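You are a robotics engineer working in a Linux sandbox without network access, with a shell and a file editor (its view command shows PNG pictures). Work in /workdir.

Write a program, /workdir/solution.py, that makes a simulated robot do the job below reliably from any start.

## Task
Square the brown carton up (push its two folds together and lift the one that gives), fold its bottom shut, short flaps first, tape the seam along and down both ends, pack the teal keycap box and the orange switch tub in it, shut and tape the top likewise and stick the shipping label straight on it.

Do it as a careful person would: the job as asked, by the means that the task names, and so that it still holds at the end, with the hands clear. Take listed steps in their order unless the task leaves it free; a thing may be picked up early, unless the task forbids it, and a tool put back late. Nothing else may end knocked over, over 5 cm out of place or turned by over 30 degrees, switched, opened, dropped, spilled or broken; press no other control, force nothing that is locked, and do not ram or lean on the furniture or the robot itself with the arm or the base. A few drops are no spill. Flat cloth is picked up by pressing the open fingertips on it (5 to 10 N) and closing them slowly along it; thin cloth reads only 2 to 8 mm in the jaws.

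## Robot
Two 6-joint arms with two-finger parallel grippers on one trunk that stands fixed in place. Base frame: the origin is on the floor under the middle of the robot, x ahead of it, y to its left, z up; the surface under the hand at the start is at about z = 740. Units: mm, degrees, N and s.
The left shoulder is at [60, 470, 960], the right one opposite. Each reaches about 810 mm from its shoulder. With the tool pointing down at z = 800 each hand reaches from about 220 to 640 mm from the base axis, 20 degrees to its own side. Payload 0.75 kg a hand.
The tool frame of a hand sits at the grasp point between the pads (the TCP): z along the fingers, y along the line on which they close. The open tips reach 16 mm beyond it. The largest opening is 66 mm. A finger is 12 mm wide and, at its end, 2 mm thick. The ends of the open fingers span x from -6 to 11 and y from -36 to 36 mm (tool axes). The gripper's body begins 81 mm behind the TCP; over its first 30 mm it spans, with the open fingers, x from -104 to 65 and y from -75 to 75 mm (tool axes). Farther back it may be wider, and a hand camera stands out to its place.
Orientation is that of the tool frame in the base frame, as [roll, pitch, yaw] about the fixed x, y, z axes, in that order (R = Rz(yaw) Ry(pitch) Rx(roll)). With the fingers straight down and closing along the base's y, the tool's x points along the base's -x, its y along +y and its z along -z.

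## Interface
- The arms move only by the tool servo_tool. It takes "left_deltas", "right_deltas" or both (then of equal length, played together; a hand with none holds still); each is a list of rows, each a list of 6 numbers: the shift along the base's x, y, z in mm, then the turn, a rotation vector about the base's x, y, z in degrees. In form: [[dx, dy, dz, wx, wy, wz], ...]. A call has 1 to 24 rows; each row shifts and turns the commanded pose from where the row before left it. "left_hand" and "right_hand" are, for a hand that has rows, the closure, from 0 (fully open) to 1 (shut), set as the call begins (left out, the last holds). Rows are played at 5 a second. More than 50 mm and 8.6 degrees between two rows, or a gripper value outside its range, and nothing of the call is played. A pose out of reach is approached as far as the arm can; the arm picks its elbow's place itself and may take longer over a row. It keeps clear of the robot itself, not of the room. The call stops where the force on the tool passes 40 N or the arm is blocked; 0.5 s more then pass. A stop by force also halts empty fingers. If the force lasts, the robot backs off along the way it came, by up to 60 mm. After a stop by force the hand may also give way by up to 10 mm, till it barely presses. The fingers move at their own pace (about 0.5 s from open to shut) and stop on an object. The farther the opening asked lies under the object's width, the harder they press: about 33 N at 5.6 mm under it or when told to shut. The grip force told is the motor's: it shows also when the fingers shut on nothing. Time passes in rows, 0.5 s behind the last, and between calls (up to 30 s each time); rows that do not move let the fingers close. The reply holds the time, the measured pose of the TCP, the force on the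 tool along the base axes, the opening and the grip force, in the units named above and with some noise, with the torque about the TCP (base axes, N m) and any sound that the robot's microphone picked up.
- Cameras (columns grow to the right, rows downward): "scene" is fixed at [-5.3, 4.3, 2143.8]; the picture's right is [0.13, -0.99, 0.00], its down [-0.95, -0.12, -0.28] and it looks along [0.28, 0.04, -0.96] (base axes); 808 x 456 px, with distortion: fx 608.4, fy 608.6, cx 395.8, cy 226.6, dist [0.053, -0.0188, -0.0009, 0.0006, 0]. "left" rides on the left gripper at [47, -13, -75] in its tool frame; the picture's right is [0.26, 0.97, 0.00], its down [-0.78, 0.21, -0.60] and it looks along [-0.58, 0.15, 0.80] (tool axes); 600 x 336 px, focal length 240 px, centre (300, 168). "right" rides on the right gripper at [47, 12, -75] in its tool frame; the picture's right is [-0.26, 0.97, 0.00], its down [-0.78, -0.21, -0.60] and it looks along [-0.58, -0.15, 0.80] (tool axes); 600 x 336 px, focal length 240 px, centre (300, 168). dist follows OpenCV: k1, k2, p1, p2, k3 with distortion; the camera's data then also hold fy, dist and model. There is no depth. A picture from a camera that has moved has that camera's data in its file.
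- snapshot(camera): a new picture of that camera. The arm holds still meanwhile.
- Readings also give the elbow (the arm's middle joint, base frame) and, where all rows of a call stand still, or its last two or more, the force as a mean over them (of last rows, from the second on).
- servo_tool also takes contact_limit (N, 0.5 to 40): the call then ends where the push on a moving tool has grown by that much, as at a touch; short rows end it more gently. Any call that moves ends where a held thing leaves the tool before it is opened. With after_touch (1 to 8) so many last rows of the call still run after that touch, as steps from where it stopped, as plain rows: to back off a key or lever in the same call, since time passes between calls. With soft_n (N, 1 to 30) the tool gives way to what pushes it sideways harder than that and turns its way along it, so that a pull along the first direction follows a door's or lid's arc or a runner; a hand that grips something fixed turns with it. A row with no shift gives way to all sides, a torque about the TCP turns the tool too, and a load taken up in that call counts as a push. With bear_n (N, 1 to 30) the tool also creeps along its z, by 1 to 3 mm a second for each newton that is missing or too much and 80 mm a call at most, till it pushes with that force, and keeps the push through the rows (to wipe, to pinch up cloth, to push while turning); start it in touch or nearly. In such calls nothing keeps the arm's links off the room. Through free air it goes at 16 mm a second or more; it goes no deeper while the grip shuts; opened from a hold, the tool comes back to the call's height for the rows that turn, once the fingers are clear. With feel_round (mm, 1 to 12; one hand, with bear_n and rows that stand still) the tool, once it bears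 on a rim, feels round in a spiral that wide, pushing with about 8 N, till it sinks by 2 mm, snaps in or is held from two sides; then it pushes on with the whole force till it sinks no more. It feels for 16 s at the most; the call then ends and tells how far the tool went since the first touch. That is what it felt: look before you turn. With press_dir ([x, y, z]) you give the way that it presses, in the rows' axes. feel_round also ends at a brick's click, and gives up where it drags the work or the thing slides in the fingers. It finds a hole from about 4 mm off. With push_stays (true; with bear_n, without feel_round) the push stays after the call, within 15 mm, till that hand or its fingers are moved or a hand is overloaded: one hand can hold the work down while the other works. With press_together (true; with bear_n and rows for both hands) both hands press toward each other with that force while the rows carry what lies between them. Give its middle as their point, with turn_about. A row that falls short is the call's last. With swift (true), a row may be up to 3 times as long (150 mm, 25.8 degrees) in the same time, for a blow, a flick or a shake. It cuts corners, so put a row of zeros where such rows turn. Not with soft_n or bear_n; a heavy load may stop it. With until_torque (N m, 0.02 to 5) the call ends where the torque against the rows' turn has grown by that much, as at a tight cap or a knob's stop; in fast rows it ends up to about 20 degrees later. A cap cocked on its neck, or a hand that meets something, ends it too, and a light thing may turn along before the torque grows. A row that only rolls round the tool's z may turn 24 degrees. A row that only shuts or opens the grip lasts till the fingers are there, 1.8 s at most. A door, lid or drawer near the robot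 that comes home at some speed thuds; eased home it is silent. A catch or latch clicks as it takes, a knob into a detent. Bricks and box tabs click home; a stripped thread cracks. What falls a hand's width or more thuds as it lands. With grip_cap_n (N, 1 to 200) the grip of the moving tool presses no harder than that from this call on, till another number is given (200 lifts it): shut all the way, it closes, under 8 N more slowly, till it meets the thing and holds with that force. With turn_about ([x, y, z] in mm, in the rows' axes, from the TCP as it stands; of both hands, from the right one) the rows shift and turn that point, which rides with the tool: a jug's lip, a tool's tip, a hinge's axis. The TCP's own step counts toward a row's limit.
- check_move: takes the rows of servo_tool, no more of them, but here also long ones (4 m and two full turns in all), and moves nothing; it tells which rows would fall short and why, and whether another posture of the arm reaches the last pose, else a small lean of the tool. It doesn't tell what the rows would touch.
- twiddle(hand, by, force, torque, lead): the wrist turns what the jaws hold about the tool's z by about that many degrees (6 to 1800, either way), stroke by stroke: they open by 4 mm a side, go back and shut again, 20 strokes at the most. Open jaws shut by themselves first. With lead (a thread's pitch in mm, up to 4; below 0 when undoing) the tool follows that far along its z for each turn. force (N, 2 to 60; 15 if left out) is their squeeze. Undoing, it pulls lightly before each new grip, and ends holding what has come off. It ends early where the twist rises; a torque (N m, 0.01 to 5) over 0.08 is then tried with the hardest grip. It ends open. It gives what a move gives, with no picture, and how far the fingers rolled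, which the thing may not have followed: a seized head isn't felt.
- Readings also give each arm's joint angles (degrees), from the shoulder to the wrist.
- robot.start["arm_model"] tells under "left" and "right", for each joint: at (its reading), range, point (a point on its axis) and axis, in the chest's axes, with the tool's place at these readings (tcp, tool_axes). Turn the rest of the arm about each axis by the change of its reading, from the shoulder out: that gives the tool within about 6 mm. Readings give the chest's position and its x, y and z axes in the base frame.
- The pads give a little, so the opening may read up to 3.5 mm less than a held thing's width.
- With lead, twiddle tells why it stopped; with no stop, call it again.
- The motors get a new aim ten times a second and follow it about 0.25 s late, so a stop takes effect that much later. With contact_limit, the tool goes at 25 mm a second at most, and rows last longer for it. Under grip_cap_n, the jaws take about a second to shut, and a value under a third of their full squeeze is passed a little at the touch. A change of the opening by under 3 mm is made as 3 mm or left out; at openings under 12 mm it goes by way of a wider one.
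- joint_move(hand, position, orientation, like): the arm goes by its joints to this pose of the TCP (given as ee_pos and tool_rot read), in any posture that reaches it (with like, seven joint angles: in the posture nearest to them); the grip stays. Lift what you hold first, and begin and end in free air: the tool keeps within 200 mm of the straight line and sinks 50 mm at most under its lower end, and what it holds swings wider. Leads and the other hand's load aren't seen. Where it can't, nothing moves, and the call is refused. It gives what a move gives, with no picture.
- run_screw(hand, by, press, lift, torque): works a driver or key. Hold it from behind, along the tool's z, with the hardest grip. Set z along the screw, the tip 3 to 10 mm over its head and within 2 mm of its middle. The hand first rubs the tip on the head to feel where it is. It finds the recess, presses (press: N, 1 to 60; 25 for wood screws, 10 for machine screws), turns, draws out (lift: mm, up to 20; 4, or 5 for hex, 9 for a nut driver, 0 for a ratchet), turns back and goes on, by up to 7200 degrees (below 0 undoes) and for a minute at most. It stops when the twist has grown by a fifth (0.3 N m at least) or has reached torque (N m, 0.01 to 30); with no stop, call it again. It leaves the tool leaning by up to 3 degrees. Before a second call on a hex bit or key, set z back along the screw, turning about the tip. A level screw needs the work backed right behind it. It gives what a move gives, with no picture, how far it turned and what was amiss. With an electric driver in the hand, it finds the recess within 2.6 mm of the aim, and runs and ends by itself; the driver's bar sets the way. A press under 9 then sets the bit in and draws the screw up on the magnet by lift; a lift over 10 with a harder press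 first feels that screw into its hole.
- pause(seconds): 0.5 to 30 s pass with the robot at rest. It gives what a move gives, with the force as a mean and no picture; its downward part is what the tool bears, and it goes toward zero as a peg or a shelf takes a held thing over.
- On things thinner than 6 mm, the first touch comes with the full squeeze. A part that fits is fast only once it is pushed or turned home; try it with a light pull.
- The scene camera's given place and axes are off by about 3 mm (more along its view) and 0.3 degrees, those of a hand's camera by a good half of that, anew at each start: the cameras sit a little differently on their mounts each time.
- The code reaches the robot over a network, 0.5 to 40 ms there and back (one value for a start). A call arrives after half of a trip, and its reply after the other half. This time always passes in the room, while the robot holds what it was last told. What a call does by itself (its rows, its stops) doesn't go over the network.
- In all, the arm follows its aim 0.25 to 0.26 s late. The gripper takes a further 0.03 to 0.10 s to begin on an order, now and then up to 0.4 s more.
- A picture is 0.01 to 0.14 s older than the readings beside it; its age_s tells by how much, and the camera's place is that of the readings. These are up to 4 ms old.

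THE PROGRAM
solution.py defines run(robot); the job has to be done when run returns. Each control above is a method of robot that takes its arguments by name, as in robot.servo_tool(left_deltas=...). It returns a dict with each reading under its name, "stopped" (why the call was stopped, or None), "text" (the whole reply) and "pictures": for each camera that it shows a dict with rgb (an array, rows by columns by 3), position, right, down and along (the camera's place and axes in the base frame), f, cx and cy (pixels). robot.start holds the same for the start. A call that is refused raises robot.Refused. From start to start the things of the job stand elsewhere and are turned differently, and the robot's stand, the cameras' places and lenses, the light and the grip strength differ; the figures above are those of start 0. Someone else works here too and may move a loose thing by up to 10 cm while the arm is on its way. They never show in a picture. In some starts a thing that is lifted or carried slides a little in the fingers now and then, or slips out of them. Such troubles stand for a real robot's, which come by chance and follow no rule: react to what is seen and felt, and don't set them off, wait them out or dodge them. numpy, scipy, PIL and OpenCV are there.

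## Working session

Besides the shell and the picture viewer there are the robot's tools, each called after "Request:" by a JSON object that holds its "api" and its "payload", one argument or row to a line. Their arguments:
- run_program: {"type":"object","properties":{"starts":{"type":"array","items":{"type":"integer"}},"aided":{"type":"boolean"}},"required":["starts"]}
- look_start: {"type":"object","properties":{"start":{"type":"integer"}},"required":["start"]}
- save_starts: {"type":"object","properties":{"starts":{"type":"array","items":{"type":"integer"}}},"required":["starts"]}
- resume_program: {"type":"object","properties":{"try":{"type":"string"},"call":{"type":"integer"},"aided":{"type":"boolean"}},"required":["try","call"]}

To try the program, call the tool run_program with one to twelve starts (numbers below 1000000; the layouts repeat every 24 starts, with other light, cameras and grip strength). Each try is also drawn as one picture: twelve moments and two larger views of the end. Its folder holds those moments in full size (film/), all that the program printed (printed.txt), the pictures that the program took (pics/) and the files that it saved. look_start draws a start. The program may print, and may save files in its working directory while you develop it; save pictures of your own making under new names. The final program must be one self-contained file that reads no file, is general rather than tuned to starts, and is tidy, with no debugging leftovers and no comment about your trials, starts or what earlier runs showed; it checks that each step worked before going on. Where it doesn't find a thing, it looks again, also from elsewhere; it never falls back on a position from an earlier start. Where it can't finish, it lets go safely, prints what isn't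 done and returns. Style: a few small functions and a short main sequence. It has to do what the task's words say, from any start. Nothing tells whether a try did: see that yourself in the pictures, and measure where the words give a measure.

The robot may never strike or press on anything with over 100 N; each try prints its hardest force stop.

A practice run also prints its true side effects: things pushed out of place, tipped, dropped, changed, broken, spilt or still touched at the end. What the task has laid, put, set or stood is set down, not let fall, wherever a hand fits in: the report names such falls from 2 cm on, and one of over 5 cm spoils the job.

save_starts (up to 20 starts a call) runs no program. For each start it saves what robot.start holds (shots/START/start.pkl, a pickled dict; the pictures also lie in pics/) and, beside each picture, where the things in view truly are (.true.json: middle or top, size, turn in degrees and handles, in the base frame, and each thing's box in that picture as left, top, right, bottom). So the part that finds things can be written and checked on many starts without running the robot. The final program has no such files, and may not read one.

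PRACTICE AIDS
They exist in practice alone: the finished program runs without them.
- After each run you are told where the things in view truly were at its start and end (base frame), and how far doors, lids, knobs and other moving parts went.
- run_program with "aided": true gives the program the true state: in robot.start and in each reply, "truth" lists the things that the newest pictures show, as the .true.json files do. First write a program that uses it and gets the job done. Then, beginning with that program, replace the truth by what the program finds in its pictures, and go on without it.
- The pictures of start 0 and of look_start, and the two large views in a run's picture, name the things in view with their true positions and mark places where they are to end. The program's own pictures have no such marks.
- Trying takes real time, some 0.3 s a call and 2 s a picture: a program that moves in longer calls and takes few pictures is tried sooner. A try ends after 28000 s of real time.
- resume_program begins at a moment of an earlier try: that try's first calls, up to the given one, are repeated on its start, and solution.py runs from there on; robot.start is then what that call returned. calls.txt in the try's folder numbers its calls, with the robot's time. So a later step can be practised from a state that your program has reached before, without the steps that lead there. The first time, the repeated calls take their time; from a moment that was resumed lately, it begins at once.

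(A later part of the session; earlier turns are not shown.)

```bash
cd /workdir; wc s2/*.py; cat mk.sh; cat s2/a_geom.py s2/b_arm.py
```

```text
  176   687  4932 s2/a_geom.py
  183   972  8619 s2/b_arm.py
  145   979  7217 s2/c_plan.py
  183  1140  8815 s2/d_cam.py
  298  2163 16169 s2/e_see.py
  500  3247 25834 s2/f_job.py
  300  1819 14209 s2/g_tape.py
   31    56   702 s2/h_main.py
  112   999  8157 s2/z_dev.py
 1928 12062 94654 total
#!/bin/bash
# mk.sh [last step | experiment file] : build a development solution.py
cd /workdir; cat s2/[a-z]_*.py > solution.py
case "$1" in [0-9]*) echo "LAST = $1" >> solution.py;; ?*) cat "$1" >> solution.py;; esac; python3 -c "import solution"
"""Square a carton up, shut and tape its bottom, pack it, shut and tape its top and label it.

Lengths are in mm, angles in degrees and forces in N. A pose is a 4 x 4 matrix in the base frame; most of the
geometry also takes stacks of them.
"""
import collections
import itertools

import cv2
import numpy as np
from scipy.optimize import least_squares
from scipy.spatial.transform import Rotation

TABLE = 740.0
UP = np.array([0.0, 0.0, 1.0])


class Failed(Exception):
    """A step did not work."""


# ---------------------------------------------------------------- geometry

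def vec(*values):
    return np.stack(np.broadcast_arrays(*values), -1).astype(float)


def norm(v):
    return np.linalg.norm(v, axis=-1)


def unit(v):
    return np.asarray(v, float) / np.expand_dims(norm(v), -1)


def sin(degrees):
    return np.sin(np.radians(degrees))


def cos(degrees):
    return np.cos(np.radians(degrees))


def arccos(value):
    return np.degrees(np.arccos(np.clip(value, -1, 1)))


def bearing(x, y):
    return np.degrees(np.arctan2(y, x))


def wrap(degrees, period=360):
    return (degrees + period / 2) % period - period / 2


def rot_about(axis, angle):
    R, i, j = np.zeros(np.shape(angle) + (3, 3)), (axis + 1) % 3, (axis + 2) % 3
    R[..., axis, axis] = 1
    R[..., i, i] = R[..., j, j] = cos(angle)
    R[..., j, i], R[..., i, j] = sin(angle), -sin(angle)
    return R


def rot_x(angle):
    return rot_about(0, angle)


def rot_y(angle):
    return rot_about(1, angle)


def rot_z(angle):
    return rot_about(2, angle)


def rot(vector):
    return Rotation.from_rotvec(np.array(vector, float), degrees=True).as_matrix()


def pose(position=(0, 0, 0), axes=np.eye(3)):
    T = np.zeros(np.broadcast_shapes(np.shape(position)[:-1], axes.shape[:-2]) + (4, 4))
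    T[..., :3, :3], T[..., :3, 3], T[..., 3, 3] = axes, position, 1
    return T


def level(x, y, yaw, z=TABLE):
    return pose(vec(x, y, z), rot_z(yaw))


def origin(T):
    return T[..., :3, 3]


def yaw_of(T):
    return bearing(T[..., 0, 0], T[..., 1, 0])


def inverse(T):
    return np.linalg.inv(T)


def apply(T, points):
    """Points given in the frame T, in the frame that T is given in."""
    stacked = T.ndim > 2 and np.ndim(points) > 1
    return np.asarray(points, float) @ T[..., :3, :3].swapaxes(-1, -2) + (T[..., None, :3, 3] if stacked else origin(T))


def shifted(T, by):
    return pose(origin(T) + by, T[..., :3, :3])


def raised(T, by):
    return shifted(T, np.multiply.outer(by, UP))


def aim(along, closing):
    """Tool axes with the fingers along one direction and closing near another."""
    z = unit(along)
    x = unit(np.cross(closing, z))
    return np.stack([x, np.cross(z, x), z], -1)


def difference(a, b):
    """The row that leads from pose a to pose b."""
    return np.r_[origin(b) - origin(a), Rotation.from_matrix(b[:3, :3] @ a[:3, :3].T).as_rotvec(degrees=True)]


def stepped(T, row):
    return pose(origin(T) + row[..., :3], rot(row[..., 3:]) @ T[:3, :3])


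def combinations(*ranges):
    """Every combination of some values, as one array for each range."""
    return [values.ravel() for values in np.meshgrid(*ranges, indexing="ij")]


# ---------------------------------------------------------------- the arms' kinematics

UPPER_ARM, FOREARM, HAND = vec(59.55, 0, 300), 300.0, 199.8
LOWEST, HIGHEST = vec(-175, -104, 16, -175, -105, -175), vec(175, 70, 178, 175, 126, 175)


def shoulder(side):
    return vec(60, 470 * side, 960)


def chain(side, q):
    """Elbow, wrist and tool pose at the joint angles q."""
    q = np.moveaxis(q, -1, 0)
    R = rot_z(-side * q[0]) @ rot_y(q[1])
    elbow = shoulder(side) + R @ UPPER_ARM
    R = R @ rot_y(q[2])
    wrist = elbow + FOREARM * R[..., 2]
    R = R @ rot_z(-side * q[3]) @ rot_y(q[4]) @ rot_z(-side * q[5])
    return elbow, wrist, pose(wrist + HAND * R[..., 2], R)


def forward(side, q):
    return chain(side, q)[2]


def joints(side, T, flipped=False):
    """Joint angles for a tool pose, with the wrist bent the usual way or flipped."""
    x, y, z = np.moveaxis(apply(T, (0, 0, -HAND)) - shoulder(side), -1, 0)
    upper, reach, lean = norm(UPPER_ARM), norm(vec(x, y, z)), bearing(z, np.hypot(x, y))
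    lift = lean - arccos((upper ** 2 + reach ** 2 - FOREARM ** 2) / (2 * upper * reach)) - bearing(*UPPER_ARM[::-2])
    dip = lean + arccos((FOREARM ** 2 + reach ** 2 - upper ** 2) / (2 * FOREARM * reach))
    M = (rot_z(bearing(x, y)) @ rot_y(dip)).swapaxes(-1, -2) @ T[..., :3, :3]
    sign = -1 if flipped else 1
    return vec(-side * bearing(x, y), lift, dip - lift, -side * bearing(sign * M[..., 0, 2], sign * M[..., 1, 2]),
               sign * arccos(M[..., 2, 2]), -side * bearing(-sign * M[..., 2, 0], sign * M[..., 2, 1]))


def room(q):
    """How many degrees the joints are from their ends and from a straight wrist."""
    return np.minimum(np.minimum(q - LOWEST, HIGHEST - q).min(-1), np.abs(q[..., 4]) - 12)


# ---------------------------------------------------------------- moving the soft arms

SAG = vec(.8, .16, .165, .6, .3, 3.2)  # degrees that a joint yields per N m
PLAY = vec(.25, .08, .32, .22, .15, .28)  # degrees that friction holds a joint back
PLAY_BY_LOAD = vec(0, .08, .055, 0, .05, 0)
OPEN = 66


def camera_pose(data):
    u, _, vt = np.linalg.svd(np.stack([data["right"], data["down"], data["along"]], 1))
    return pose(data["position"], u @ vt)


class Arm:
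    """One arm: its readings, its calibration, what it holds and what it was last told."""

    def __init__(self, name, side, reply):
        self.name, self.side = name, side
        self.offsets, self.mount = np.zeros(6), np.eye(4)
        self.trim, self.lean = np.zeros(6), np.zeros(6)
        self.push = np.zeros(3)
        self.hold()
        self.read(reply)
        self.aim = self.q
        self.command = self.command_for(self.q)
        self.eye = inverse(self.reading) @ camera_pose(reply["pictures"][name])

    def hold(self, spheres=(), weight=0.0, weight_at=(0, 0, 0), push_at=(0, 0, 0)):
        """Note what the hand holds: its shape, its weight and where it pushes with it (tool frame)."""
        self.held, self.weight, self.weight_at, self.push_at = np.reshape(spheres, (-1, 4)), weight, weight_at, push_at

    def read(self, reply):
        axes = Rotation.from_euler("xyz", reply[self.name + "_tool_rot"], degrees=True).as_matrix()
        self.reading = pose(reply[self.name + "_ee_pos"], axes)
        self.q = joints(self.side, self.reading, reply[self.name + "_joint angles"][5] < 0)
        self.opening = reply[self.name + "_grip_width"]

    @property
    def pose(self):
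        return forward(self.side, self.q + self.offsets)

    @property
    def posture(self):
        return self.aim + self.offsets

    @property
    def target(self):
        return forward(self.side, self.posture)

    def joints(self, T):
        return joints(self.side, T, self.aim[4] < 0)

    def torques(self, q):
        """The torques that the arm's weight, its load and its push put on the joints."""
        elbow, wrist, T = chain(self.side, q + np.array([-np.eye(6), np.eye(6)]) / 2)
        lifting = (7.6 * elbow + 8.1 * wrist + 4.4 * origin(T) + self.weight * apply(T, self.weight_at)) @ UP
        before, after = lifting + apply(T, self.push_at) @ self.push
        return (before - after) / 1000 / np.radians(1)

    def command_for(self, q):
        """The pose to command so that the joints come to read q."""
        self.lean = np.clip(self.lean + (q - self.aim) / 0.3, -1, 1)
        self.aim, torques = q, self.torques(q)
        return forward(self.side, q - SAG * torques + (PLAY + PLAY_BY_LOAD * np.abs(torques)) * self.lean + self.trim)

    def leg(self, T, by_joints, count):
        """Evenly spaced postures on the way to the pose T."""
        if room(self.joints(T)) < 0:
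            log(self.joints(T))  # DEV
            raise Failed(f"the {self.name} arm does not reach {origin(T).round()}")
        shares = np.linspace(0, 1, count + 1)[:, None]
        if by_joints:
            return self.posture + (self.joints(T) - self.posture) * shares
        return self.joints(stepped(self.target, difference(self.target, T) * shares))

    def rows_needed(self, T, push, by_joints, step, turn):
        poses = forward(self.side, self.leg(T, by_joints, 6))
        parts = 6 * np.array([difference(a, b) for a, b in zip(poses, poses[1:])])
        return int(max(norm(parts[:, :3]).max() / step, norm(parts[:, 3:]).max() / turn, norm(push - self.push) / 4) + .99)

    def commands(self, T, push, by_joints, count):
        found = []
        for q, self.push in zip(self.leg(T, by_joints, count)[1:], np.linspace(self.push, push, count + 1)[1:]):
            found.append(self.command_for(q - self.offsets))
        return found


class Rig:
    """Both arms, and what is known of the table. All poses given to it are true poses."""

    def __init__(self, robot):
        self.robot = robot
        self.left, self.right = self.arms = Arm("left", 1, robot.start), Arm("right", -1, robot.start)
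        self.scene_mount, self.gains = np.eye(4), {}
        self.edge, self.furniture, self.clutter, self.places, self.carton = None, [], None, {}, None
        self.heard = ""

    def other(self, arm):
        return self.right if arm is self.left else self.left

    def ask(self, control, **arguments):
        try:
            reply = getattr(self.robot, control)(**arguments)
        except self.robot.Refused as refusal:
            raise Failed(f"the robot refused a move: {refusal}")
        for arm in self.arms:
            arm.read(reply)
        self.heard += reply["text"].partition("heard:")[2].partition("\n")[0]
        note(self, reply, arguments)  # DEV
        return reply

    def wait(self, seconds=0.5):
        self.ask("pause", seconds=seconds)

    def play(self, commands, grips=None, batch=24):
        """Send lists of commanded poses, one pose a row."""
        hands = {arm.name + "_hand": 1 - opening / OPEN for arm, opening in (grips or {}).items()}
        for first in range(0, len(next(iter(commands.values()))), batch):
            rows = {arm: rows_between([arm.command] + poses[first:first + batch]) for arm, poses in commands.items()}
            reply = self.ask("servo_tool", **{arm.name + "_deltas": rows[arm].tolist() for arm in rows}, **hands)
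            if reply["stopped"] or "out of reach" in reply["text"]:
                for arm in rows:
                    arm.command, arm.aim, arm.push = arm.reading, arm.q, np.zeros(3)
                raise Failed(f"a move was stopped: {reply['stopped'] or 'out of reach'}")
            for arm in rows:
                for row in rows[arm]:
                    arm.command = stepped(arm.command, row)

    def follow(self, paths, step=25.0, turn=5.0, by_joints=False, **options):
        """Lead the arms through their lists of poses, in straight lines or by their joints.

        A pose may come paired with the force that the tool is to exert there."""
        commands = {arm: [] for arm in paths}
        before = {arm: (arm.aim, arm.push) for arm in paths}
        try:
            for goals in zip(*paths.values()):
                goals = {arm: goal if isinstance(goal, tuple) else (goal, np.zeros(3)) for arm, goal in zip(paths, goals)}
                count = max(1, *(arm.rows_needed(*goal, by_joints, step, turn) for arm, goal in goals.items()))
                for arm, goal in goals.items():
                    commands[arm] += arm.commands(*goal, by_joints, count)
        except Failed:
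            for arm in paths:
                arm.aim, arm.push = before[arm]
            raise
        self.play(commands, **options)

    def move(self, targets, **options):
        self.follow({arm: [goal] for arm, goal in targets.items()}, **options)

    def grip(self, openings):
        self.play({arm: [arm.command] for arm in openings}, openings)

    def settle(self, *arms):
        """In free air, trim the commands until the tools are at their targets."""
        for _ in range(3):
            off = [arm for arm in arms if norm(difference(arm.pose, arm.target) * [1, 1, 1, 1.5, 1.5, 1.5]) > 1.2]
            for arm in off:
                error = np.where(np.abs(arm.aim - arm.q) > 0.08, arm.aim - arm.q, 0)
                arm.lean, arm.trim = np.where(error, np.sign(error), arm.lean), np.clip(arm.trim + error, -1.2, 1.2)
            if off:
                self.play({arm: [arm.command_for(arm.aim)] for arm in off})

    def cross(self, arm, goal):
        """Go by the joints to a posture in which the wrist is bent the other way."""
        straight = arm.posture + (goal - arm.posture) * arm.aim[4] / (arm.aim[4] - goal[4])
        bend = vec(0, 0, 0, 0, 16 * np.sign(goal[4]), 0)
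        self.move({arm: forward(arm.side, straight - bend)}, by_joints=True)
        arm.command = arm.command_for(straight + bend - arm.offsets)
        try:
            self.ask("joint_move", hand=arm.name, position=origin(arm.command).tolist(),
                     orientation=Rotation.from_matrix(arm.command[:3, :3]).as_euler("xyz", True).tolist(),
                     like=np.insert(straight + bend, 2, 0).tolist())
        except Failed:
            arm.command, arm.aim = arm.reading, arm.q
            raise
        self.move({arm: forward(arm.side, goal)}, by_joints=True)


def rows_between(poses):
    rows = np.array([difference(a, b) for a, b in zip(poses, poses[1:])])
    return np.round(rows / np.maximum(1, np.maximum(norm(rows[:, :3]) / 49.5, norm(rows[:, 3:]) / 8.5))[:, None], 3)
```

```bash
cd /workdir; cat s2/f_job.py
```

```text
# ---------------------------------------------------------------- helpers of the steps

def hand(point, along, closing, tip=TIP):
    return tip_at(vec(*point), aim(along, closing), tip)


def pushing(frame, T, *force):
    """A goal from a pose and a force that are both given in a frame."""
    return frame @ T, frame[:3, :3] @ vec(*force)


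def together(goals):
    """Paths for some arms, from a list of their joint goals."""
    return {arm: [goal[arm] for goal in goals] for arm in goals[0]}


def poses_of(goals):
    return {arm: goal[0] for arm, goal in goals.items()}


def withdraw(rig):
    """Open the empty hands and draw them back."""
    for arm in rig.arms:
        if not len(arm.held):
            away = [shifted(arm.pose, way * 70) for way in (-arm.pose[:3, 2], unit(UP - arm.pose[:3, 2]), UP)]
            rig.grip({arm: min(arm.opening + 20, OPEN)})
            rig.move({arm: next((T for T in away if room(arm.joints(T)) > 0), arm.target)}, step=12)


def persist(rig, step, *arguments, tries=3):
    """Do a step; where it goes wrong, draw back and do it anew."""
    for left in reversed(range(tries)):
        try:
            return step(rig, *arguments)
        except Failed as trouble:
            trouble_note(step, trouble)  # DEV
            if not left:
                raise
            print(f"{step.__name__}: {trouble}; trying again")
            withdraw(rig)


def site_scores(rig, sites, needs, cost, but=()):
    """For some frames, how well the worst need is met there. A need has choices of poses in that frame."""
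    score = -cost
    for arm, choices, details in needs:
        hopeful = score > -60
        best = margins(rig, arm, sites[hopeful, None, None] @ choices, but=but, **details).max(1)
        score[hopeful] = np.minimum(score[hopeful], best - cost[hopeful])
    site_note(rig, sites, score, cost, needs, but)  # DEV
    return score


def better_site(rig, scores_at, here, *ranges):
    """The best of all sites in some ranges of x, y and yaw; None if the present place is about as good."""
    sites = np.r_[[here], level(*combinations(*ranges))]
    scores = scores_at(rig, sites)
    return sites[scores.argmax()] if scores[0] < min(scores.max() - 3, 4) else None


def remoteness(sites, x, y, yaw, per_degree):
    return norm(vec(origin(sites)[:, 0] - x, origin(sites)[:, 1] - y, per_degree * wrap(yaw_of(sites) - yaw))) / 25


def footprint_gaps(rig, frames, half_length, half_width, but=(), height=15):
    """How far a rectangle keeps from everything but the table's top, at each of some frames."""
    outline = dashed(rectangle(-half_length, half_length, -half_width, half_width, height))[::2, 0]
    return distances(apply(frames, outline), surroundings(rig, but)[1:]).min(-1)


# ---------------------------------------------------------------- carrying the keycap box and the tub

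HOVER = 125
WIDTHS = {KEYCAPS: 48, TUB: 51}
GRASPS = {KEYCAPS: [tip_at(vec(x, 0, 15), rot_z(turn) @ rot_y(180 + tilt))
                    for x in (-15, 0, 15) for turn in (0, 180) for tilt in (-20, -10, 0, 10, 20)],
          TUB: [pose((0, 0, 50), rot_z(turn) @ rot_y(180 + tilt)) for turn in range(0, 360, 30) for tilt in (-20, -10, 0, 10)]}
SHAPES = {KEYCAPS: [(x, 0, 16, 26) for x in (-45, -15, 15, 45)], TUB: [(0, 0, 20, 30), (0, 0, 42, 30)]}


def in_tool(grasp, spheres):
    return np.c_[apply(inverse(grasp), np.array(spheres)[:, :3]), np.array(spheres)[:, 3]]


def approach(rig, arm, name, plan):
    """Hover over a thing until it shows where the plan has it. plan makes a list of poses that begins with the grasp."""
    for _ in range(4):
        expected = rig.places[name]
        poses = plan(expected)
        found = locate(rig, name, views_from(rig, {arm: raised(poses[0], HOVER)}))
        period = {KEYCAPS: 180, TUB: 1e-3}.get(name, 360)
        turn = wrap(yaw_of(found) - yaw_of(expected), period)
        rig.places[name] = found = pose(origin(found), rot_z(yaw_of(expected) + turn))
        if norm(origin(found) - origin(expected)) < 15 and abs(turn) < 10 and norm(origin(arm.pose) - origin(poses[0])) < 140:
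            return [found @ inverse(expected) @ poses[0], *poses[1:]]
    raise Failed(f"the {name} does not stay in one place")


def check_grip(arm, name, width):
    if abs(arm.opening - width) > 6:
        arm.hold()
        raise Failed(f"the {name} is not in the fingers")


def carry(rig, arm, name, goals, entry=60 * UP, spare=15):
    """Pick a thing up and set it down at the best of some poses, to which it comes from a given offset."""
    around, grasps = rig.carton.blocks() if rig.carton else [], np.array(GRASPS[name])
    puts = np.array(goals) @ grasps[:, None]
    scores = margins(rig, arm, np.stack([puts, raised(puts, 45), shifted(puts, entry)], 2), [around] * 3, WIDTHS[name] + spare, [name])

    def plan(place):
        picks = np.stack([raised(place @ grasps, up) for up in (0, HOVER)], 1)
        both = np.minimum(margins(rig, arm, picks, [around], OPEN, [name]), scores.max(1))
        best = pick_best(arm, both)
        return picks[best, 0], puts[best, scores[best].argmax()]

    pick, put = approach(rig, arm, name, plan)
    grasp = inverse(rig.places[name]) @ pick
    rig.move({arm: raised(pick, 45)})
    rig.settle(arm)
    rig.move({arm: pick}, step=10)
    rig.grip({arm: 0})
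    check_grip(arm, name, WIDTHS[name])
    arm.hold(in_tool(grasp, SHAPES[name]))
    place = rig.places.pop(name)
    try:
        rig.move({arm: raised(pick, 50)}, step=15)
        travel(rig, {arm: shifted(put, entry)})
        rig.settle(arm)
        rig.follow({arm: [raised(put, 45), raised(put, 22)]}, step=15)
        rig.settle(arm)
        check_grip(arm, name, WIDTHS[name])
        rig.move({arm: put}, step=6)
        place = put @ inverse(grasp)
    finally:
        arm.hold()
        rig.places[name] = place
    rig.grip({arm: min(WIDTHS[name] + spare, OPEN)})
    rig.follow({arm: [raised(put, 45), shifted(put, entry)]}, step=15)


def free_spots(rig, name, xs, ys, wish, arms):
    """Poses for a thing near a wished place, on the bare table or on the flat carton, within reach of some arms."""
    spots = level(*combinations(xs, ys, range(0, 180, 30)))
    half = vec(*THINGS[name].boxes[0][1][:2])
    things = [block(T, (-75, -65, -9), (100, 65, 9)) for T in rig.places.values()]
    clutter = rig.clutter[(distances(rig.clutter, things) > 0) & (rig.clutter[:, 1] < ys[-1] + 120)][::3]
    bare = (np.abs(apply(inverse(spots), clutter)[..., :2]) - half).max(-1).min(-1)
    on_flat = (np.abs(apply(inverse(rig.places.get(FLAT, np.eye(4))), origin(spots))[:, :2]) < (175, 115) - half[0]).all(1)
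    gap = np.where(on_flat, np.minimum(footprint_gaps(rig, spots, *half, [name, FLAT]), 55), footprint_gaps(rig, spots, *half, [name]))
    stretch = sum(np.maximum(norm((origin(spots) - shoulder(arm.side))[:, :2]) - 570, 0) for arm in arms)
    best = (np.minimum(np.minimum(bare, 25), gap - 45) - norm(origin(spots)[:, :2] - wish) / 8 - stretch).argmax()
    return [spots[best] @ pose((0, 0, 9 * on_flat[best]), rot_z(turn)) for turn in range(0, 360, 180 if name == KEYCAPS else 45)]


def set_aside(rig, name):
    """Move a thing to the right of where the carton is handled, by way of the left hand if need be."""
    picks = np.stack([raised(rig.places[name] @ np.array(GRASPS[name]), up) for up in (0, HOVER)], 1)
    if margins(rig, rig.right, picks, (), OPEN, [name]).max() < 3:
        spots = free_spots(rig, name, np.arange(rig.edge + 40, 520, 20), range(-140, 100, 20), (380, -20), rig.arms)
        carry(rig, rig.left, name, spots)
        park(rig, rig.left)
    wish = (rig.edge + 130, -330) if name == KEYCAPS else (rig.edge + 260, -330)
    carry(rig, rig.right, name, free_spots(rig, name, np.arange(rig.edge + 40, 620, 20), range(-440, -230, 20), wish, [rig.right]))


# ---------------------------------------------------------------- squaring the carton up

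PAD = vec(2.5, -33, 16)  # the end of one finger of the open hand
FRONT_WALL = pose((-75, 0, 0))  # the middle of the wall that stays on the table, in the flat carton's frame
CLAMP_SPINS = vec(0, 180, -30, 30, 150, 210)


def fold_poses(gap, heights=(3, 8), angle=0):
    """The left hand as a stop at one fold and a right finger at the other, which is lifted by an angle."""
    late, tilt, radius = max(0, angle - 30) / 60, 25 + angle / 4, gap + np.interp(angle, (9, 16, 45, 90), (149, 147, 145, 146))
    return (hand((-107 - gap, 0, heights[0]), (sin(tilt), 0, -cos(tilt)), (-1, 0, 0)),
            hand((105 + radius * cos(angle), 0, radius * sin(angle) + heights[1] * (1 - late)),
                 (-sin(20 - 13 * late), .55 * late, -cos(20 - 13 * late)), (-1, 0, 0), PAD))


def wedge_pose(angle):
    """The left hand as it bends a short bottom flap into the lying carton."""
    way = 5 + angle / 4.5
    return hand((-105 + 52 * sin(angle) - 7 * cos(angle), -45 - 52 * cos(angle) - 7 * sin(angle), 45),
                (cos(way) * sin(60), sin(way) * sin(60), -cos(60)), (-1, 0, 0))


def clamp_pose(side, gap, spin, lying=False):
    """An open hand against a short wall, in a frame in the middle of the carton, which leans to the right as it lies."""
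    tilt = 10 * (lying and side > 0)
    return hand((-side * (105 + gap), 0, 0), (side * cos(tilt), 0, -sin(tilt)), rot_x(spin) @ UP)


def standing_way(wall):
    """Frames of the carton's middle from lying to standing."""
    lying = wall @ pose((15, -10, 92))
    standing = shifted(lying, (10, 0, 39)) @ pose(axes=rot_x(-90))
    return [lying, *(raised(lying, 75) @ pose(axes=rot_x(-15 * k)) for k in range(7)), raised(standing, 15), raised(standing, -2)]


def clamp_choices(side, way):
    stations = (1, 45), (0, 45), (0, 0), (3, 0), (5, 0), (-1, 0), (-1, 40), (-3, 50)
    return np.array([[way[i] @ clamp_pose(side, gap, spin, i == 0) for i, gap in stations] for spin in CLAMP_SPINS])


def squaring_scores(rig, sites):
    needs = [(rig.left, FRONT_WALL @ np.array([[fold_poses(16, (12, 0))[0], wedge_pose(0), wedge_pose(90)]]), {}),
             (rig.right, FRONT_WALL @ np.array([[fold_poses(16, (0, 12))[1], fold_poses(0, angle=90)[1]]]), {"opening": OPEN})]
    needs += [(arm, clamp_choices(arm.side, standing_way(FRONT_WALL)), {"opening": OPEN}) for arm in rig.arms]
    cramped = np.maximum(12 - np.minimum(footprint_gaps(rig, sites, 181, 120, [FLAT]), origin(sites)[:, 0] - rig.edge - 90), 0)
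    return site_scores(rig, sites, needs, cramped + remoteness(sites, 380, 110, -100, 7), [FLAT])


PRESS_POINTS = vec(*combinations((-160, -80, 15, 90, 160), (-95, 0, 95)), 9)  # on the flat carton


def press_pose(arm, points):
    """The shut hand on level things, leaning a little so that it reaches both near and far."""
    x, y, _ = np.moveaxis(points - shoulder(arm.side), -1, 0)
    lean = np.interp(np.hypot(x, y), (250, 600), (8, -12))
    return tip_at(points, rot_z(bearing(x, y)) @ rot_y(lean) @ rot_z(-bearing(x, y)) @ rot_y(180))


def press_pairs(rig, frames, spare=0):
    """For poses of the flat carton: with which pairs of points under the left and right hands it can be turned."""
    points = np.float32(apply(frames, PRESS_POINTS))
    left, right = ((np.abs(norm((points - shoulder(arm.side))[..., :2]) - 440) < 195 - spare) & (points[..., 0] > rig.edge + 8 + spare)
                   for arm in rig.arms)
    return (left[..., :, None] & right[..., None, :] & (points[..., :, None, 1] - points[..., None, :, 1] > 120 + spare)
            & (norm(PRESS_POINTS[:, None] - PRESS_POINTS) > 230))


def sliding_way(rig, start, goal):
    """Poses through which the flat carton can slide to a goal without touching anything."""
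    start, goal = (np.r_[origin(T)[:2], yaw_of(T)] for T in (start, goal))
    start[2] = goal[2] + wrap(start[2] - goal[2])
    states = vec(*np.meshgrid(goal[0] + 15 * np.arange(-6, 20), goal[1] + 15 * np.arange(-14, 26),
                              np.linspace(goal[2], start[2], int(abs(start[2] - goal[2]) / 9) + 2), indexing="ij"))
    frames, moves = level(*np.moveaxis(states, -1, 0)), list(itertools.product((-1, 0, 1), repeat=3))
    clear = np.minimum(footprint_gaps(rig, frames, 181, 120, [FLAT]), states[..., 0] - rig.edge - 50)
    pairs = np.packbits(press_pairs(rig, frames, 12).reshape(*clear.shape, -1), -1)
    tolls = [(1 + np.maximum(20 - clear, 0) ** 2 / 30) * (norm(move) or 1e6)
             + 500 * abs(move[2]) * ~(pairs & np.roll(pairs, np.negative(move), (0, 1, 2))).any(-1) for move in moves]
    rest = np.full(clear.shape, 1e9)
    rest[6, 14, 0] = 0
    for _ in range(70):
        around = np.lib.stride_tricks.sliding_window_view(np.pad(rest, 1, constant_values=1e9), clear.shape)
        ahead = around.reshape(-1, *clear.shape) + tolls
        rest = np.minimum(rest, ahead.min(0))
    cells = [np.unravel_index(norm((states - start) * (1, 1, 100)).argmin(), clear.shape)]
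    while rest[cells[-1]] and len(cells) < 70:
        cells.append(tuple(np.add(cells[-1], moves[ahead[(slice(None), *cells[-1])].argmin()])))
    log('slide clearance', min(clear[cell] for cell in cells).round(), len(cells), round(rest[cells[0]]), *[np.int32(states[cell]) for cell in cells[::5]])  # DEV
    return level(*np.array([start] + [states[cell] for cell in cells[1:] or cells]).T)


def slide_flat(rig, way):
    """Slide the flat carton along the first stretch of a way: with two fingertips, or straight with one."""
    lengths = np.cumprod(press_pairs(rig, way), 0).sum(0)
    apart = norm(PRESS_POINTS[:, None] - PRESS_POINTS)
    pair = np.unravel_index((lengths * (apart + 200)).argmax(), lengths.shape)
    straight = np.sum(np.abs(yaw_of(way) - yaw_of(way[0])) < 0.01)
    if max(lengths[pair], straight) < 2:
        raise Failed("the flat carton cannot be turned where it lies")
    if lengths[pair] >= straight:
        points = {arm: apply(way[:lengths[pair]], PRESS_POINTS[i]) for arm, i in zip(rig.arms, pair)}
    else:
        points = {rig.left: apply(way[:straight], (15, 0, 9))}
    paths = {arm: press_pose(arm, along) for arm, along in points.items()}
    travel(rig, {arm: raised(path[0], 60) for arm, path in paths.items()}, 0)
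    rig.move({arm: raised(path[0], 14) for arm, path in paths.items()}, step=15)
    rig.move({arm: (path[0], -8 * UP) for arm, path in paths.items()}, step=7)
    rig.follow({arm: [(b, 3 * unit(origin(b) - origin(a) + 1e-6) - 8 * UP) for a, b in zip(path, path[1:])]
                for arm, path in paths.items()}, step=14, batch=12)
    rig.follow({arm: [(path[-1], -8 * UP), raised(path[-1], 15), raised(path[-1], 70)] for arm, path in paths.items()})
    rig.places[FLAT] = way[len(paths[rig.left]) - 1]


def place_flat(rig):
    """Bring the flat carton to where both hands can square it up."""
    for _ in range(8):
        park(rig, rig.right)
        place = locate(rig, FLAT, views_from(rig, {rig.left: vantage(rig, rig.left, origin(rig.places[FLAT]), 400, (10, 25))}))
        site = better_site(rig, squaring_scores, place, np.arange(rig.edge + 105, 470, 15), range(40, 260, 15), (-92, -100, -108, -116))
        if site is None:
            return place
        slide_flat(rig, sliding_way(rig, place, site))
    raise Failed("the flat carton does not slide to a free place")


def push_folds(rig, wall):
    """Push the two folds together and lift the one that gives until the walls stand."""
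    def both(gap, heights, push=0, angle=0, down=0):
        return {arm: pushing(wall, T, arm.side * push, 0, -down) for arm, T in zip(rig.arms, fold_poses(gap, heights, angle))}

    def tips():
        return np.array([apply(rig.left.pose, TIP), apply(rig.right.pose, PAD)])

    travel(rig, poses_of(both(16, (70, 70))), {rig.left: 0, rig.right: OPEN})
    rig.move(both(16, (10, 10)))
    rig.move(both(16, (-3, -3), down=2), step=5)
    wanted = tips()[:, 2] + (3, 8)
    heights = wanted - TABLE
    for _ in range(6):
        rig.move(both(12, heights + 10))
        rig.move(both(6, heights), step=5)
        rig.move(both(0, heights, 3), step=4)
        rig.move(both(0, heights, 21))
        miss, span = wanted - tips()[:, 2], norm(np.subtract(*tips()))
        log('fold miss', miss, 'span', round(span, 1))  # DEV
        if np.abs(miss).max() < 1.8:
            rig.move(both(0, heights, 21, 9), step=5, batch=1)
            rig.follow(together([both(0, heights, 17, 16), both(0, heights, 10, 28)]), step=10, batch=1)
            log('gain', round(span - norm(np.subtract(*tips())), 1))  # DEV
            if 5 < span - norm(np.subtract(*tips())) < 25:
                rig.follow(together([both(0, heights, push, angle) for push, angle in ((5, 45), (3, 60), (2, 75), (2, 90))]), step=8)
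                return
            rig.move(both(0, heights, 5), step=10)
        else:
            heights = heights + miss
        rig.move(both(0, heights))
        rig.move(both(12, heights + 2), step=6)
    raise Failed("no fold of the flat carton gives")


def wedge_open(rig, wall):
    """While the right finger holds the walls up, bend a short flap in so that they stay so."""
    left, right = rig.arms
    rig.move({right: pushing(wall, fold_poses(-6, (0, 0), 90)[1], -2, 0, -12)})
    rig.move({left: wall @ shifted(fold_poses(0, angle=90)[0], (-35, 0, 67))})
    rig.move({left: wall @ shifted(wedge_pose(0), (-30, 0, 40))}, by_joints=True)
    rig.move({left: wall @ shifted(wedge_pose(0), (-12, 0, 0))})
    rig.follow({left: [pushing(wall, wedge_pose(angle), *vec(cos(angle), sin(angle), 0) * min(3, angle / 10))
                       for angle in range(0, 91, 15)]}, step=10, batch=6)
    rig.follow({left: [wall @ T for T in (*map(wedge_pose, (60, 30, 10)), shifted(wedge_pose(0), (-30, 0, 40)))]}, step=15)
    rig.move({right: shifted(right.pose, wall[:3, :3] @ (10, 0, 20))}, step=8)
    rig.move({right: shifted(right.pose, wall[:3, :3] @ (40, 0, 50))})


def stand_up(rig, wall):
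    """Take the lying carton between both hands and stand it bottom up."""
    lying, *_, standing = way = standing_way(wall)
    spins = {arm: CLAMP_SPINS[best_of(rig, arm, clamp_choices(arm.side, way), (), OPEN, cost=6 * np.abs(sin(CLAMP_SPINS)))]
             for arm in rig.arms}

    def both(frame, gap, push=0):
        return {arm: pushing(frame, clamp_pose(arm.side, gap, spins[arm], frame is lying), arm.side * push, 0, 0) for arm in rig.arms}

    rig.carton = Carton(wall, 150, flaps=(90,) * 4)
    travel(rig, poses_of(both(way[1], 45)), OPEN)
    rig.move(both(lying, 45))
    rig.follow(together([both(lying, 0), both(lying, 0, 8)]), step=8)
    rig.follow(together([both(frame, 0, 8) for frame in way[1:-1]]), step=15, turn=6)
    rig.follow(together([both(standing, 0, 8), both(raised(standing, 2), 6)]), step=5)
    rig.follow(together([both(raised(standing, 5), 40), both(way[-3], 50)]), step=15)
    rig.carton = Carton(standing @ pose((0, 0, -17), rot_x(90) @ rot_z(180)), UPSIDE_DOWN, 0, (25, 0, 0, 0))


def square_up(rig):
    wall = persist(rig, place_flat) @ FRONT_WALL
    push_folds(rig, wall)
    del rig.places[FLAT]
    wedge_open(rig, wall)
    stand_up(rig, wall)
    observe(rig, skew=35)


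# ---------------------------------------------------------------- folding the flaps

def pusher(rig, arm, flap, begin, end, extra=()):
    """Plan how a fingertip pushes a flap from one angle to another. Returns the hand's goal as a function of the angle."""
    carton, short, outward = rig.carton, flap in (FAR, NEAR), end < begin
    hinge = carton.flap(flap, 0)

    def spot(axes, angle, off=0, up=0):
        if outward:
            at = (-4 - off, 0, 56)
        elif short:
            at = (4 + off + max(0, 45 - angle) / 4, 0, 48 + max(0, 60 - angle) / 6)
        else:
            at, axes = (4 + off + max(0, -angle) / 8, 0, 55 + max(0, -angle) / 8), rot(hinge[:3, 1] * (9 - angle / 5)) @ axes
        return tip_at(apply(carton.flap(flap, angle), at) + up * UP, axes)

    other_half = block(hinge, (-400, -300, 0), (-107 if short else -68 if outward else -77, 300, 400))
    near = [other_half, *extra] + carton.blocks((1, 3, 5, 7) if short else (0, 2, 4, 6) if outward else range(4))
    keys = np.linspace(begin, end, 4)
    own = [[] if short or outward else [block(carton.flap(flap, angle), (-2, -107, 0), (2, 107, FLAP))] for angle in keys]
    axes = best_axes(rig, arm, lambda axes: [spot(axes, angle) for angle in keys] + [spot(axes, begin, 20, 50)],
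                     [near + more for more in own] + [list(extra)], (10, 20, 28) if short or outward else range(10, 71, 10))
    return lambda angle, off=0, up=0, push=0: (spot(axes, angle, off, up),
                                               carton.flap(flap, angle)[:3, 0] * (push if outward else -push))


def push_flaps(rig, flaps, end, push, extra=()):
    """Push flaps to an angle, each with its hand, and let them spring back."""
    carton = rig.carton
    begins = {arm: min(carton.flaps[flap], 50) for arm, flap in flaps.items()}
    goals = {arm: pusher(rig, arm, flap, begins[arm], end, extra) for arm, flap in flaps.items()}

    def at(share, **details):
        return {arm: goals[arm](begins[arm] + share * (end - begins[arm]), **details) for arm in flaps}

    travel(rig, poses_of(at(0, off=20, up=50)), 0)
    rig.move(at(0, off=18))
    rig.follow(together([at(share, push=push * min(1, 3 * share)) for share in np.linspace(0, 1, 10)]), step=10, batch=6)
    rig.wait()
    rest = np.sign(end) * max(0.6 * abs(end) - 7, 0)
    angles = np.linspace(end, np.sign(end) * min(abs(rest), 70), 4)[1:]
    rig.follow({arm: [goals[arm](angle, off=6 if end > 100 else 20) for angle in angles] for arm in flaps}, step=12)
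    rig.move({arm: goals[arm](angles[-1], off=6 if end > 100 else 20, up=70) for arm in flaps})
    carton.flaps[list(flaps.values())] = rest


def pinch_pose(carton, angle, spin, back=0, inward=0):
    """The right hand round the near end of the right long flap."""
    return carton.flap(RIGHT, angle) @ hand((-inward, -56 - back * sin(50), 10 + back * cos(50)), (0, sin(50), -cos(50)), (spin, 0, 0))


def start_long_flaps(rig):
    """The short flaps stand up enough to block the long ones: hold them down and lead the long ones over them."""
    (left, right), carton = rig.arms, rig.carton
    spin, first = max((1, -1), key=lambda spin: -pinch_pose(carton, 0, spin)[2, 0]), np.clip(carton.flaps[RIGHT], -15, 20)
    pinching = hand_blocks(pinch_pose(carton, 42, spin))

    def on_short(axes, angle, off=4, up=0):
        return tip_at(apply(carton.flap(FAR, angle), (off, 8, 50)) + (up - 2) * UP, axes)

    leaned = Carton(carton.frame, carton.top, carton.skew, (90, carton.flaps[LEFT], 90, 42))
    axes = best_axes(rig, left, lambda axes: [on_short(axes, 95), on_short(axes, 60, 15, 50)],
                     [leaned.blocks((1, 5, 7)) + pinching], (10, 20, 28))
    above = pinch_pose(carton, first, spin, inward=5)
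    travel(rig, {left: on_short(axes, 60, 15, 50), right: raised(above, 90)}, {left: 0, right: 56})
    rig.settle(right)
    rig.follow({left: [on_short(axes, 60, 15), on_short(axes, 80), (on_short(axes, 97), -1.5 * UP)],
                right: [raised(above, 40), raised(above, 15), pinch_pose(carton, first, spin)]}, step=10)
    rig.grip({right: 0})
    if right.opening < 1.5:
        raise Failed("the long flap is not between the fingers")
    rig.follow({right: [pinch_pose(carton, angle, spin) for angle in np.linspace(first, 42, 5)]}, step=10, turn=4, batch=3)
    rig.move({left: on_short(axes, 90, up=100)})
    carton.flaps[RIGHT] = 42
    push_flaps(rig, {left: LEFT}, 95, 7, pinching)
    rig.move({right: pinch_pose(carton, 18, spin)}, turn=4)
    rig.grip({right: 24})
    rig.move({right: pinch_pose(carton, 18, spin, back=110)})
    carton.flaps[RIGHT] = 18


def tuck_short_flaps(rig):
    for _ in range(3):
        if rig.carton.flaps[[FAR, NEAR]].min() > 68 and abs(rig.carton.skew) < 7:
            return
        push_flaps(rig, {rig.left: FAR, rig.right: NEAR}, 150, 4)
        observe(rig, skew=abs(rig.carton.skew) + 8)
    raise Failed("the short flaps do not stay folded")


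def fold_long_flaps(rig):
    """Crease both long flaps so that they lean far over the short ones."""
    sides = {rig.left: LEFT, rig.right: RIGHT}
    for _ in range(6):
        angles = rig.carton.flaps[[LEFT, RIGHT]]
        if angles.min() > 35:
            return
        if angles.min() < -18:
            push_flaps(rig, sides, 6, 4)
        elif angles.max() < 30:
            start_long_flaps(rig)
        else:
            push_flaps(rig, sides, 95, 9)
        observe(rig)
    raise Failed("the long flaps do not fold over the short ones")


def swivel(rig):
    """Draw the open carton by its left long flap to where it can be taped."""
    arm = rig.left
    for _ in range(5):
        carton = rig.carton
        site = better_site(rig, taping_scores, raised(carton.frame, -carton.top),
                           np.arange(max(rig.edge + 100, 320), 440, 12), range(-40, 150, 15), range(15, 46, 6))
        if site is None:
            return
        off = difference(carton.frame, raised(site, carton.top))
        way = stepped(carton.frame, off * np.linspace(0, 1, 5)[:, None]) @ inverse(carton.frame)
        flap = carton.flap(LEFT, carton.flaps[LEFT])
        pinches = [flap @ pose((0, 0, FLAP - 35), rot_x(tilt) @ aim(-UP, (spin, 0, 0))) for spin in (1, -1) for tilt in (-20, 0, 20)]
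        above, *path = best_poses(rig, arm, [[raised(pinch, 70), *(way @ pinch)] for pinch in pinches], (), 50)
        travel(rig, {arm: above}, 50)
        rig.move({arm: path[0]}, step=15)
        rig.grip({arm: 0})
        rig.follow({arm: path[1:]}, step=12)
        rig.grip({arm: 40})
        rig.move({arm: raised(path[-1], 70)})
        rig.carton = Carton(site, carton.top, carton.skew, carton.flaps)
        observe(rig, skew=abs(carton.skew) + 5)
    raise Failed("the carton does not go where it is to be taped")
```

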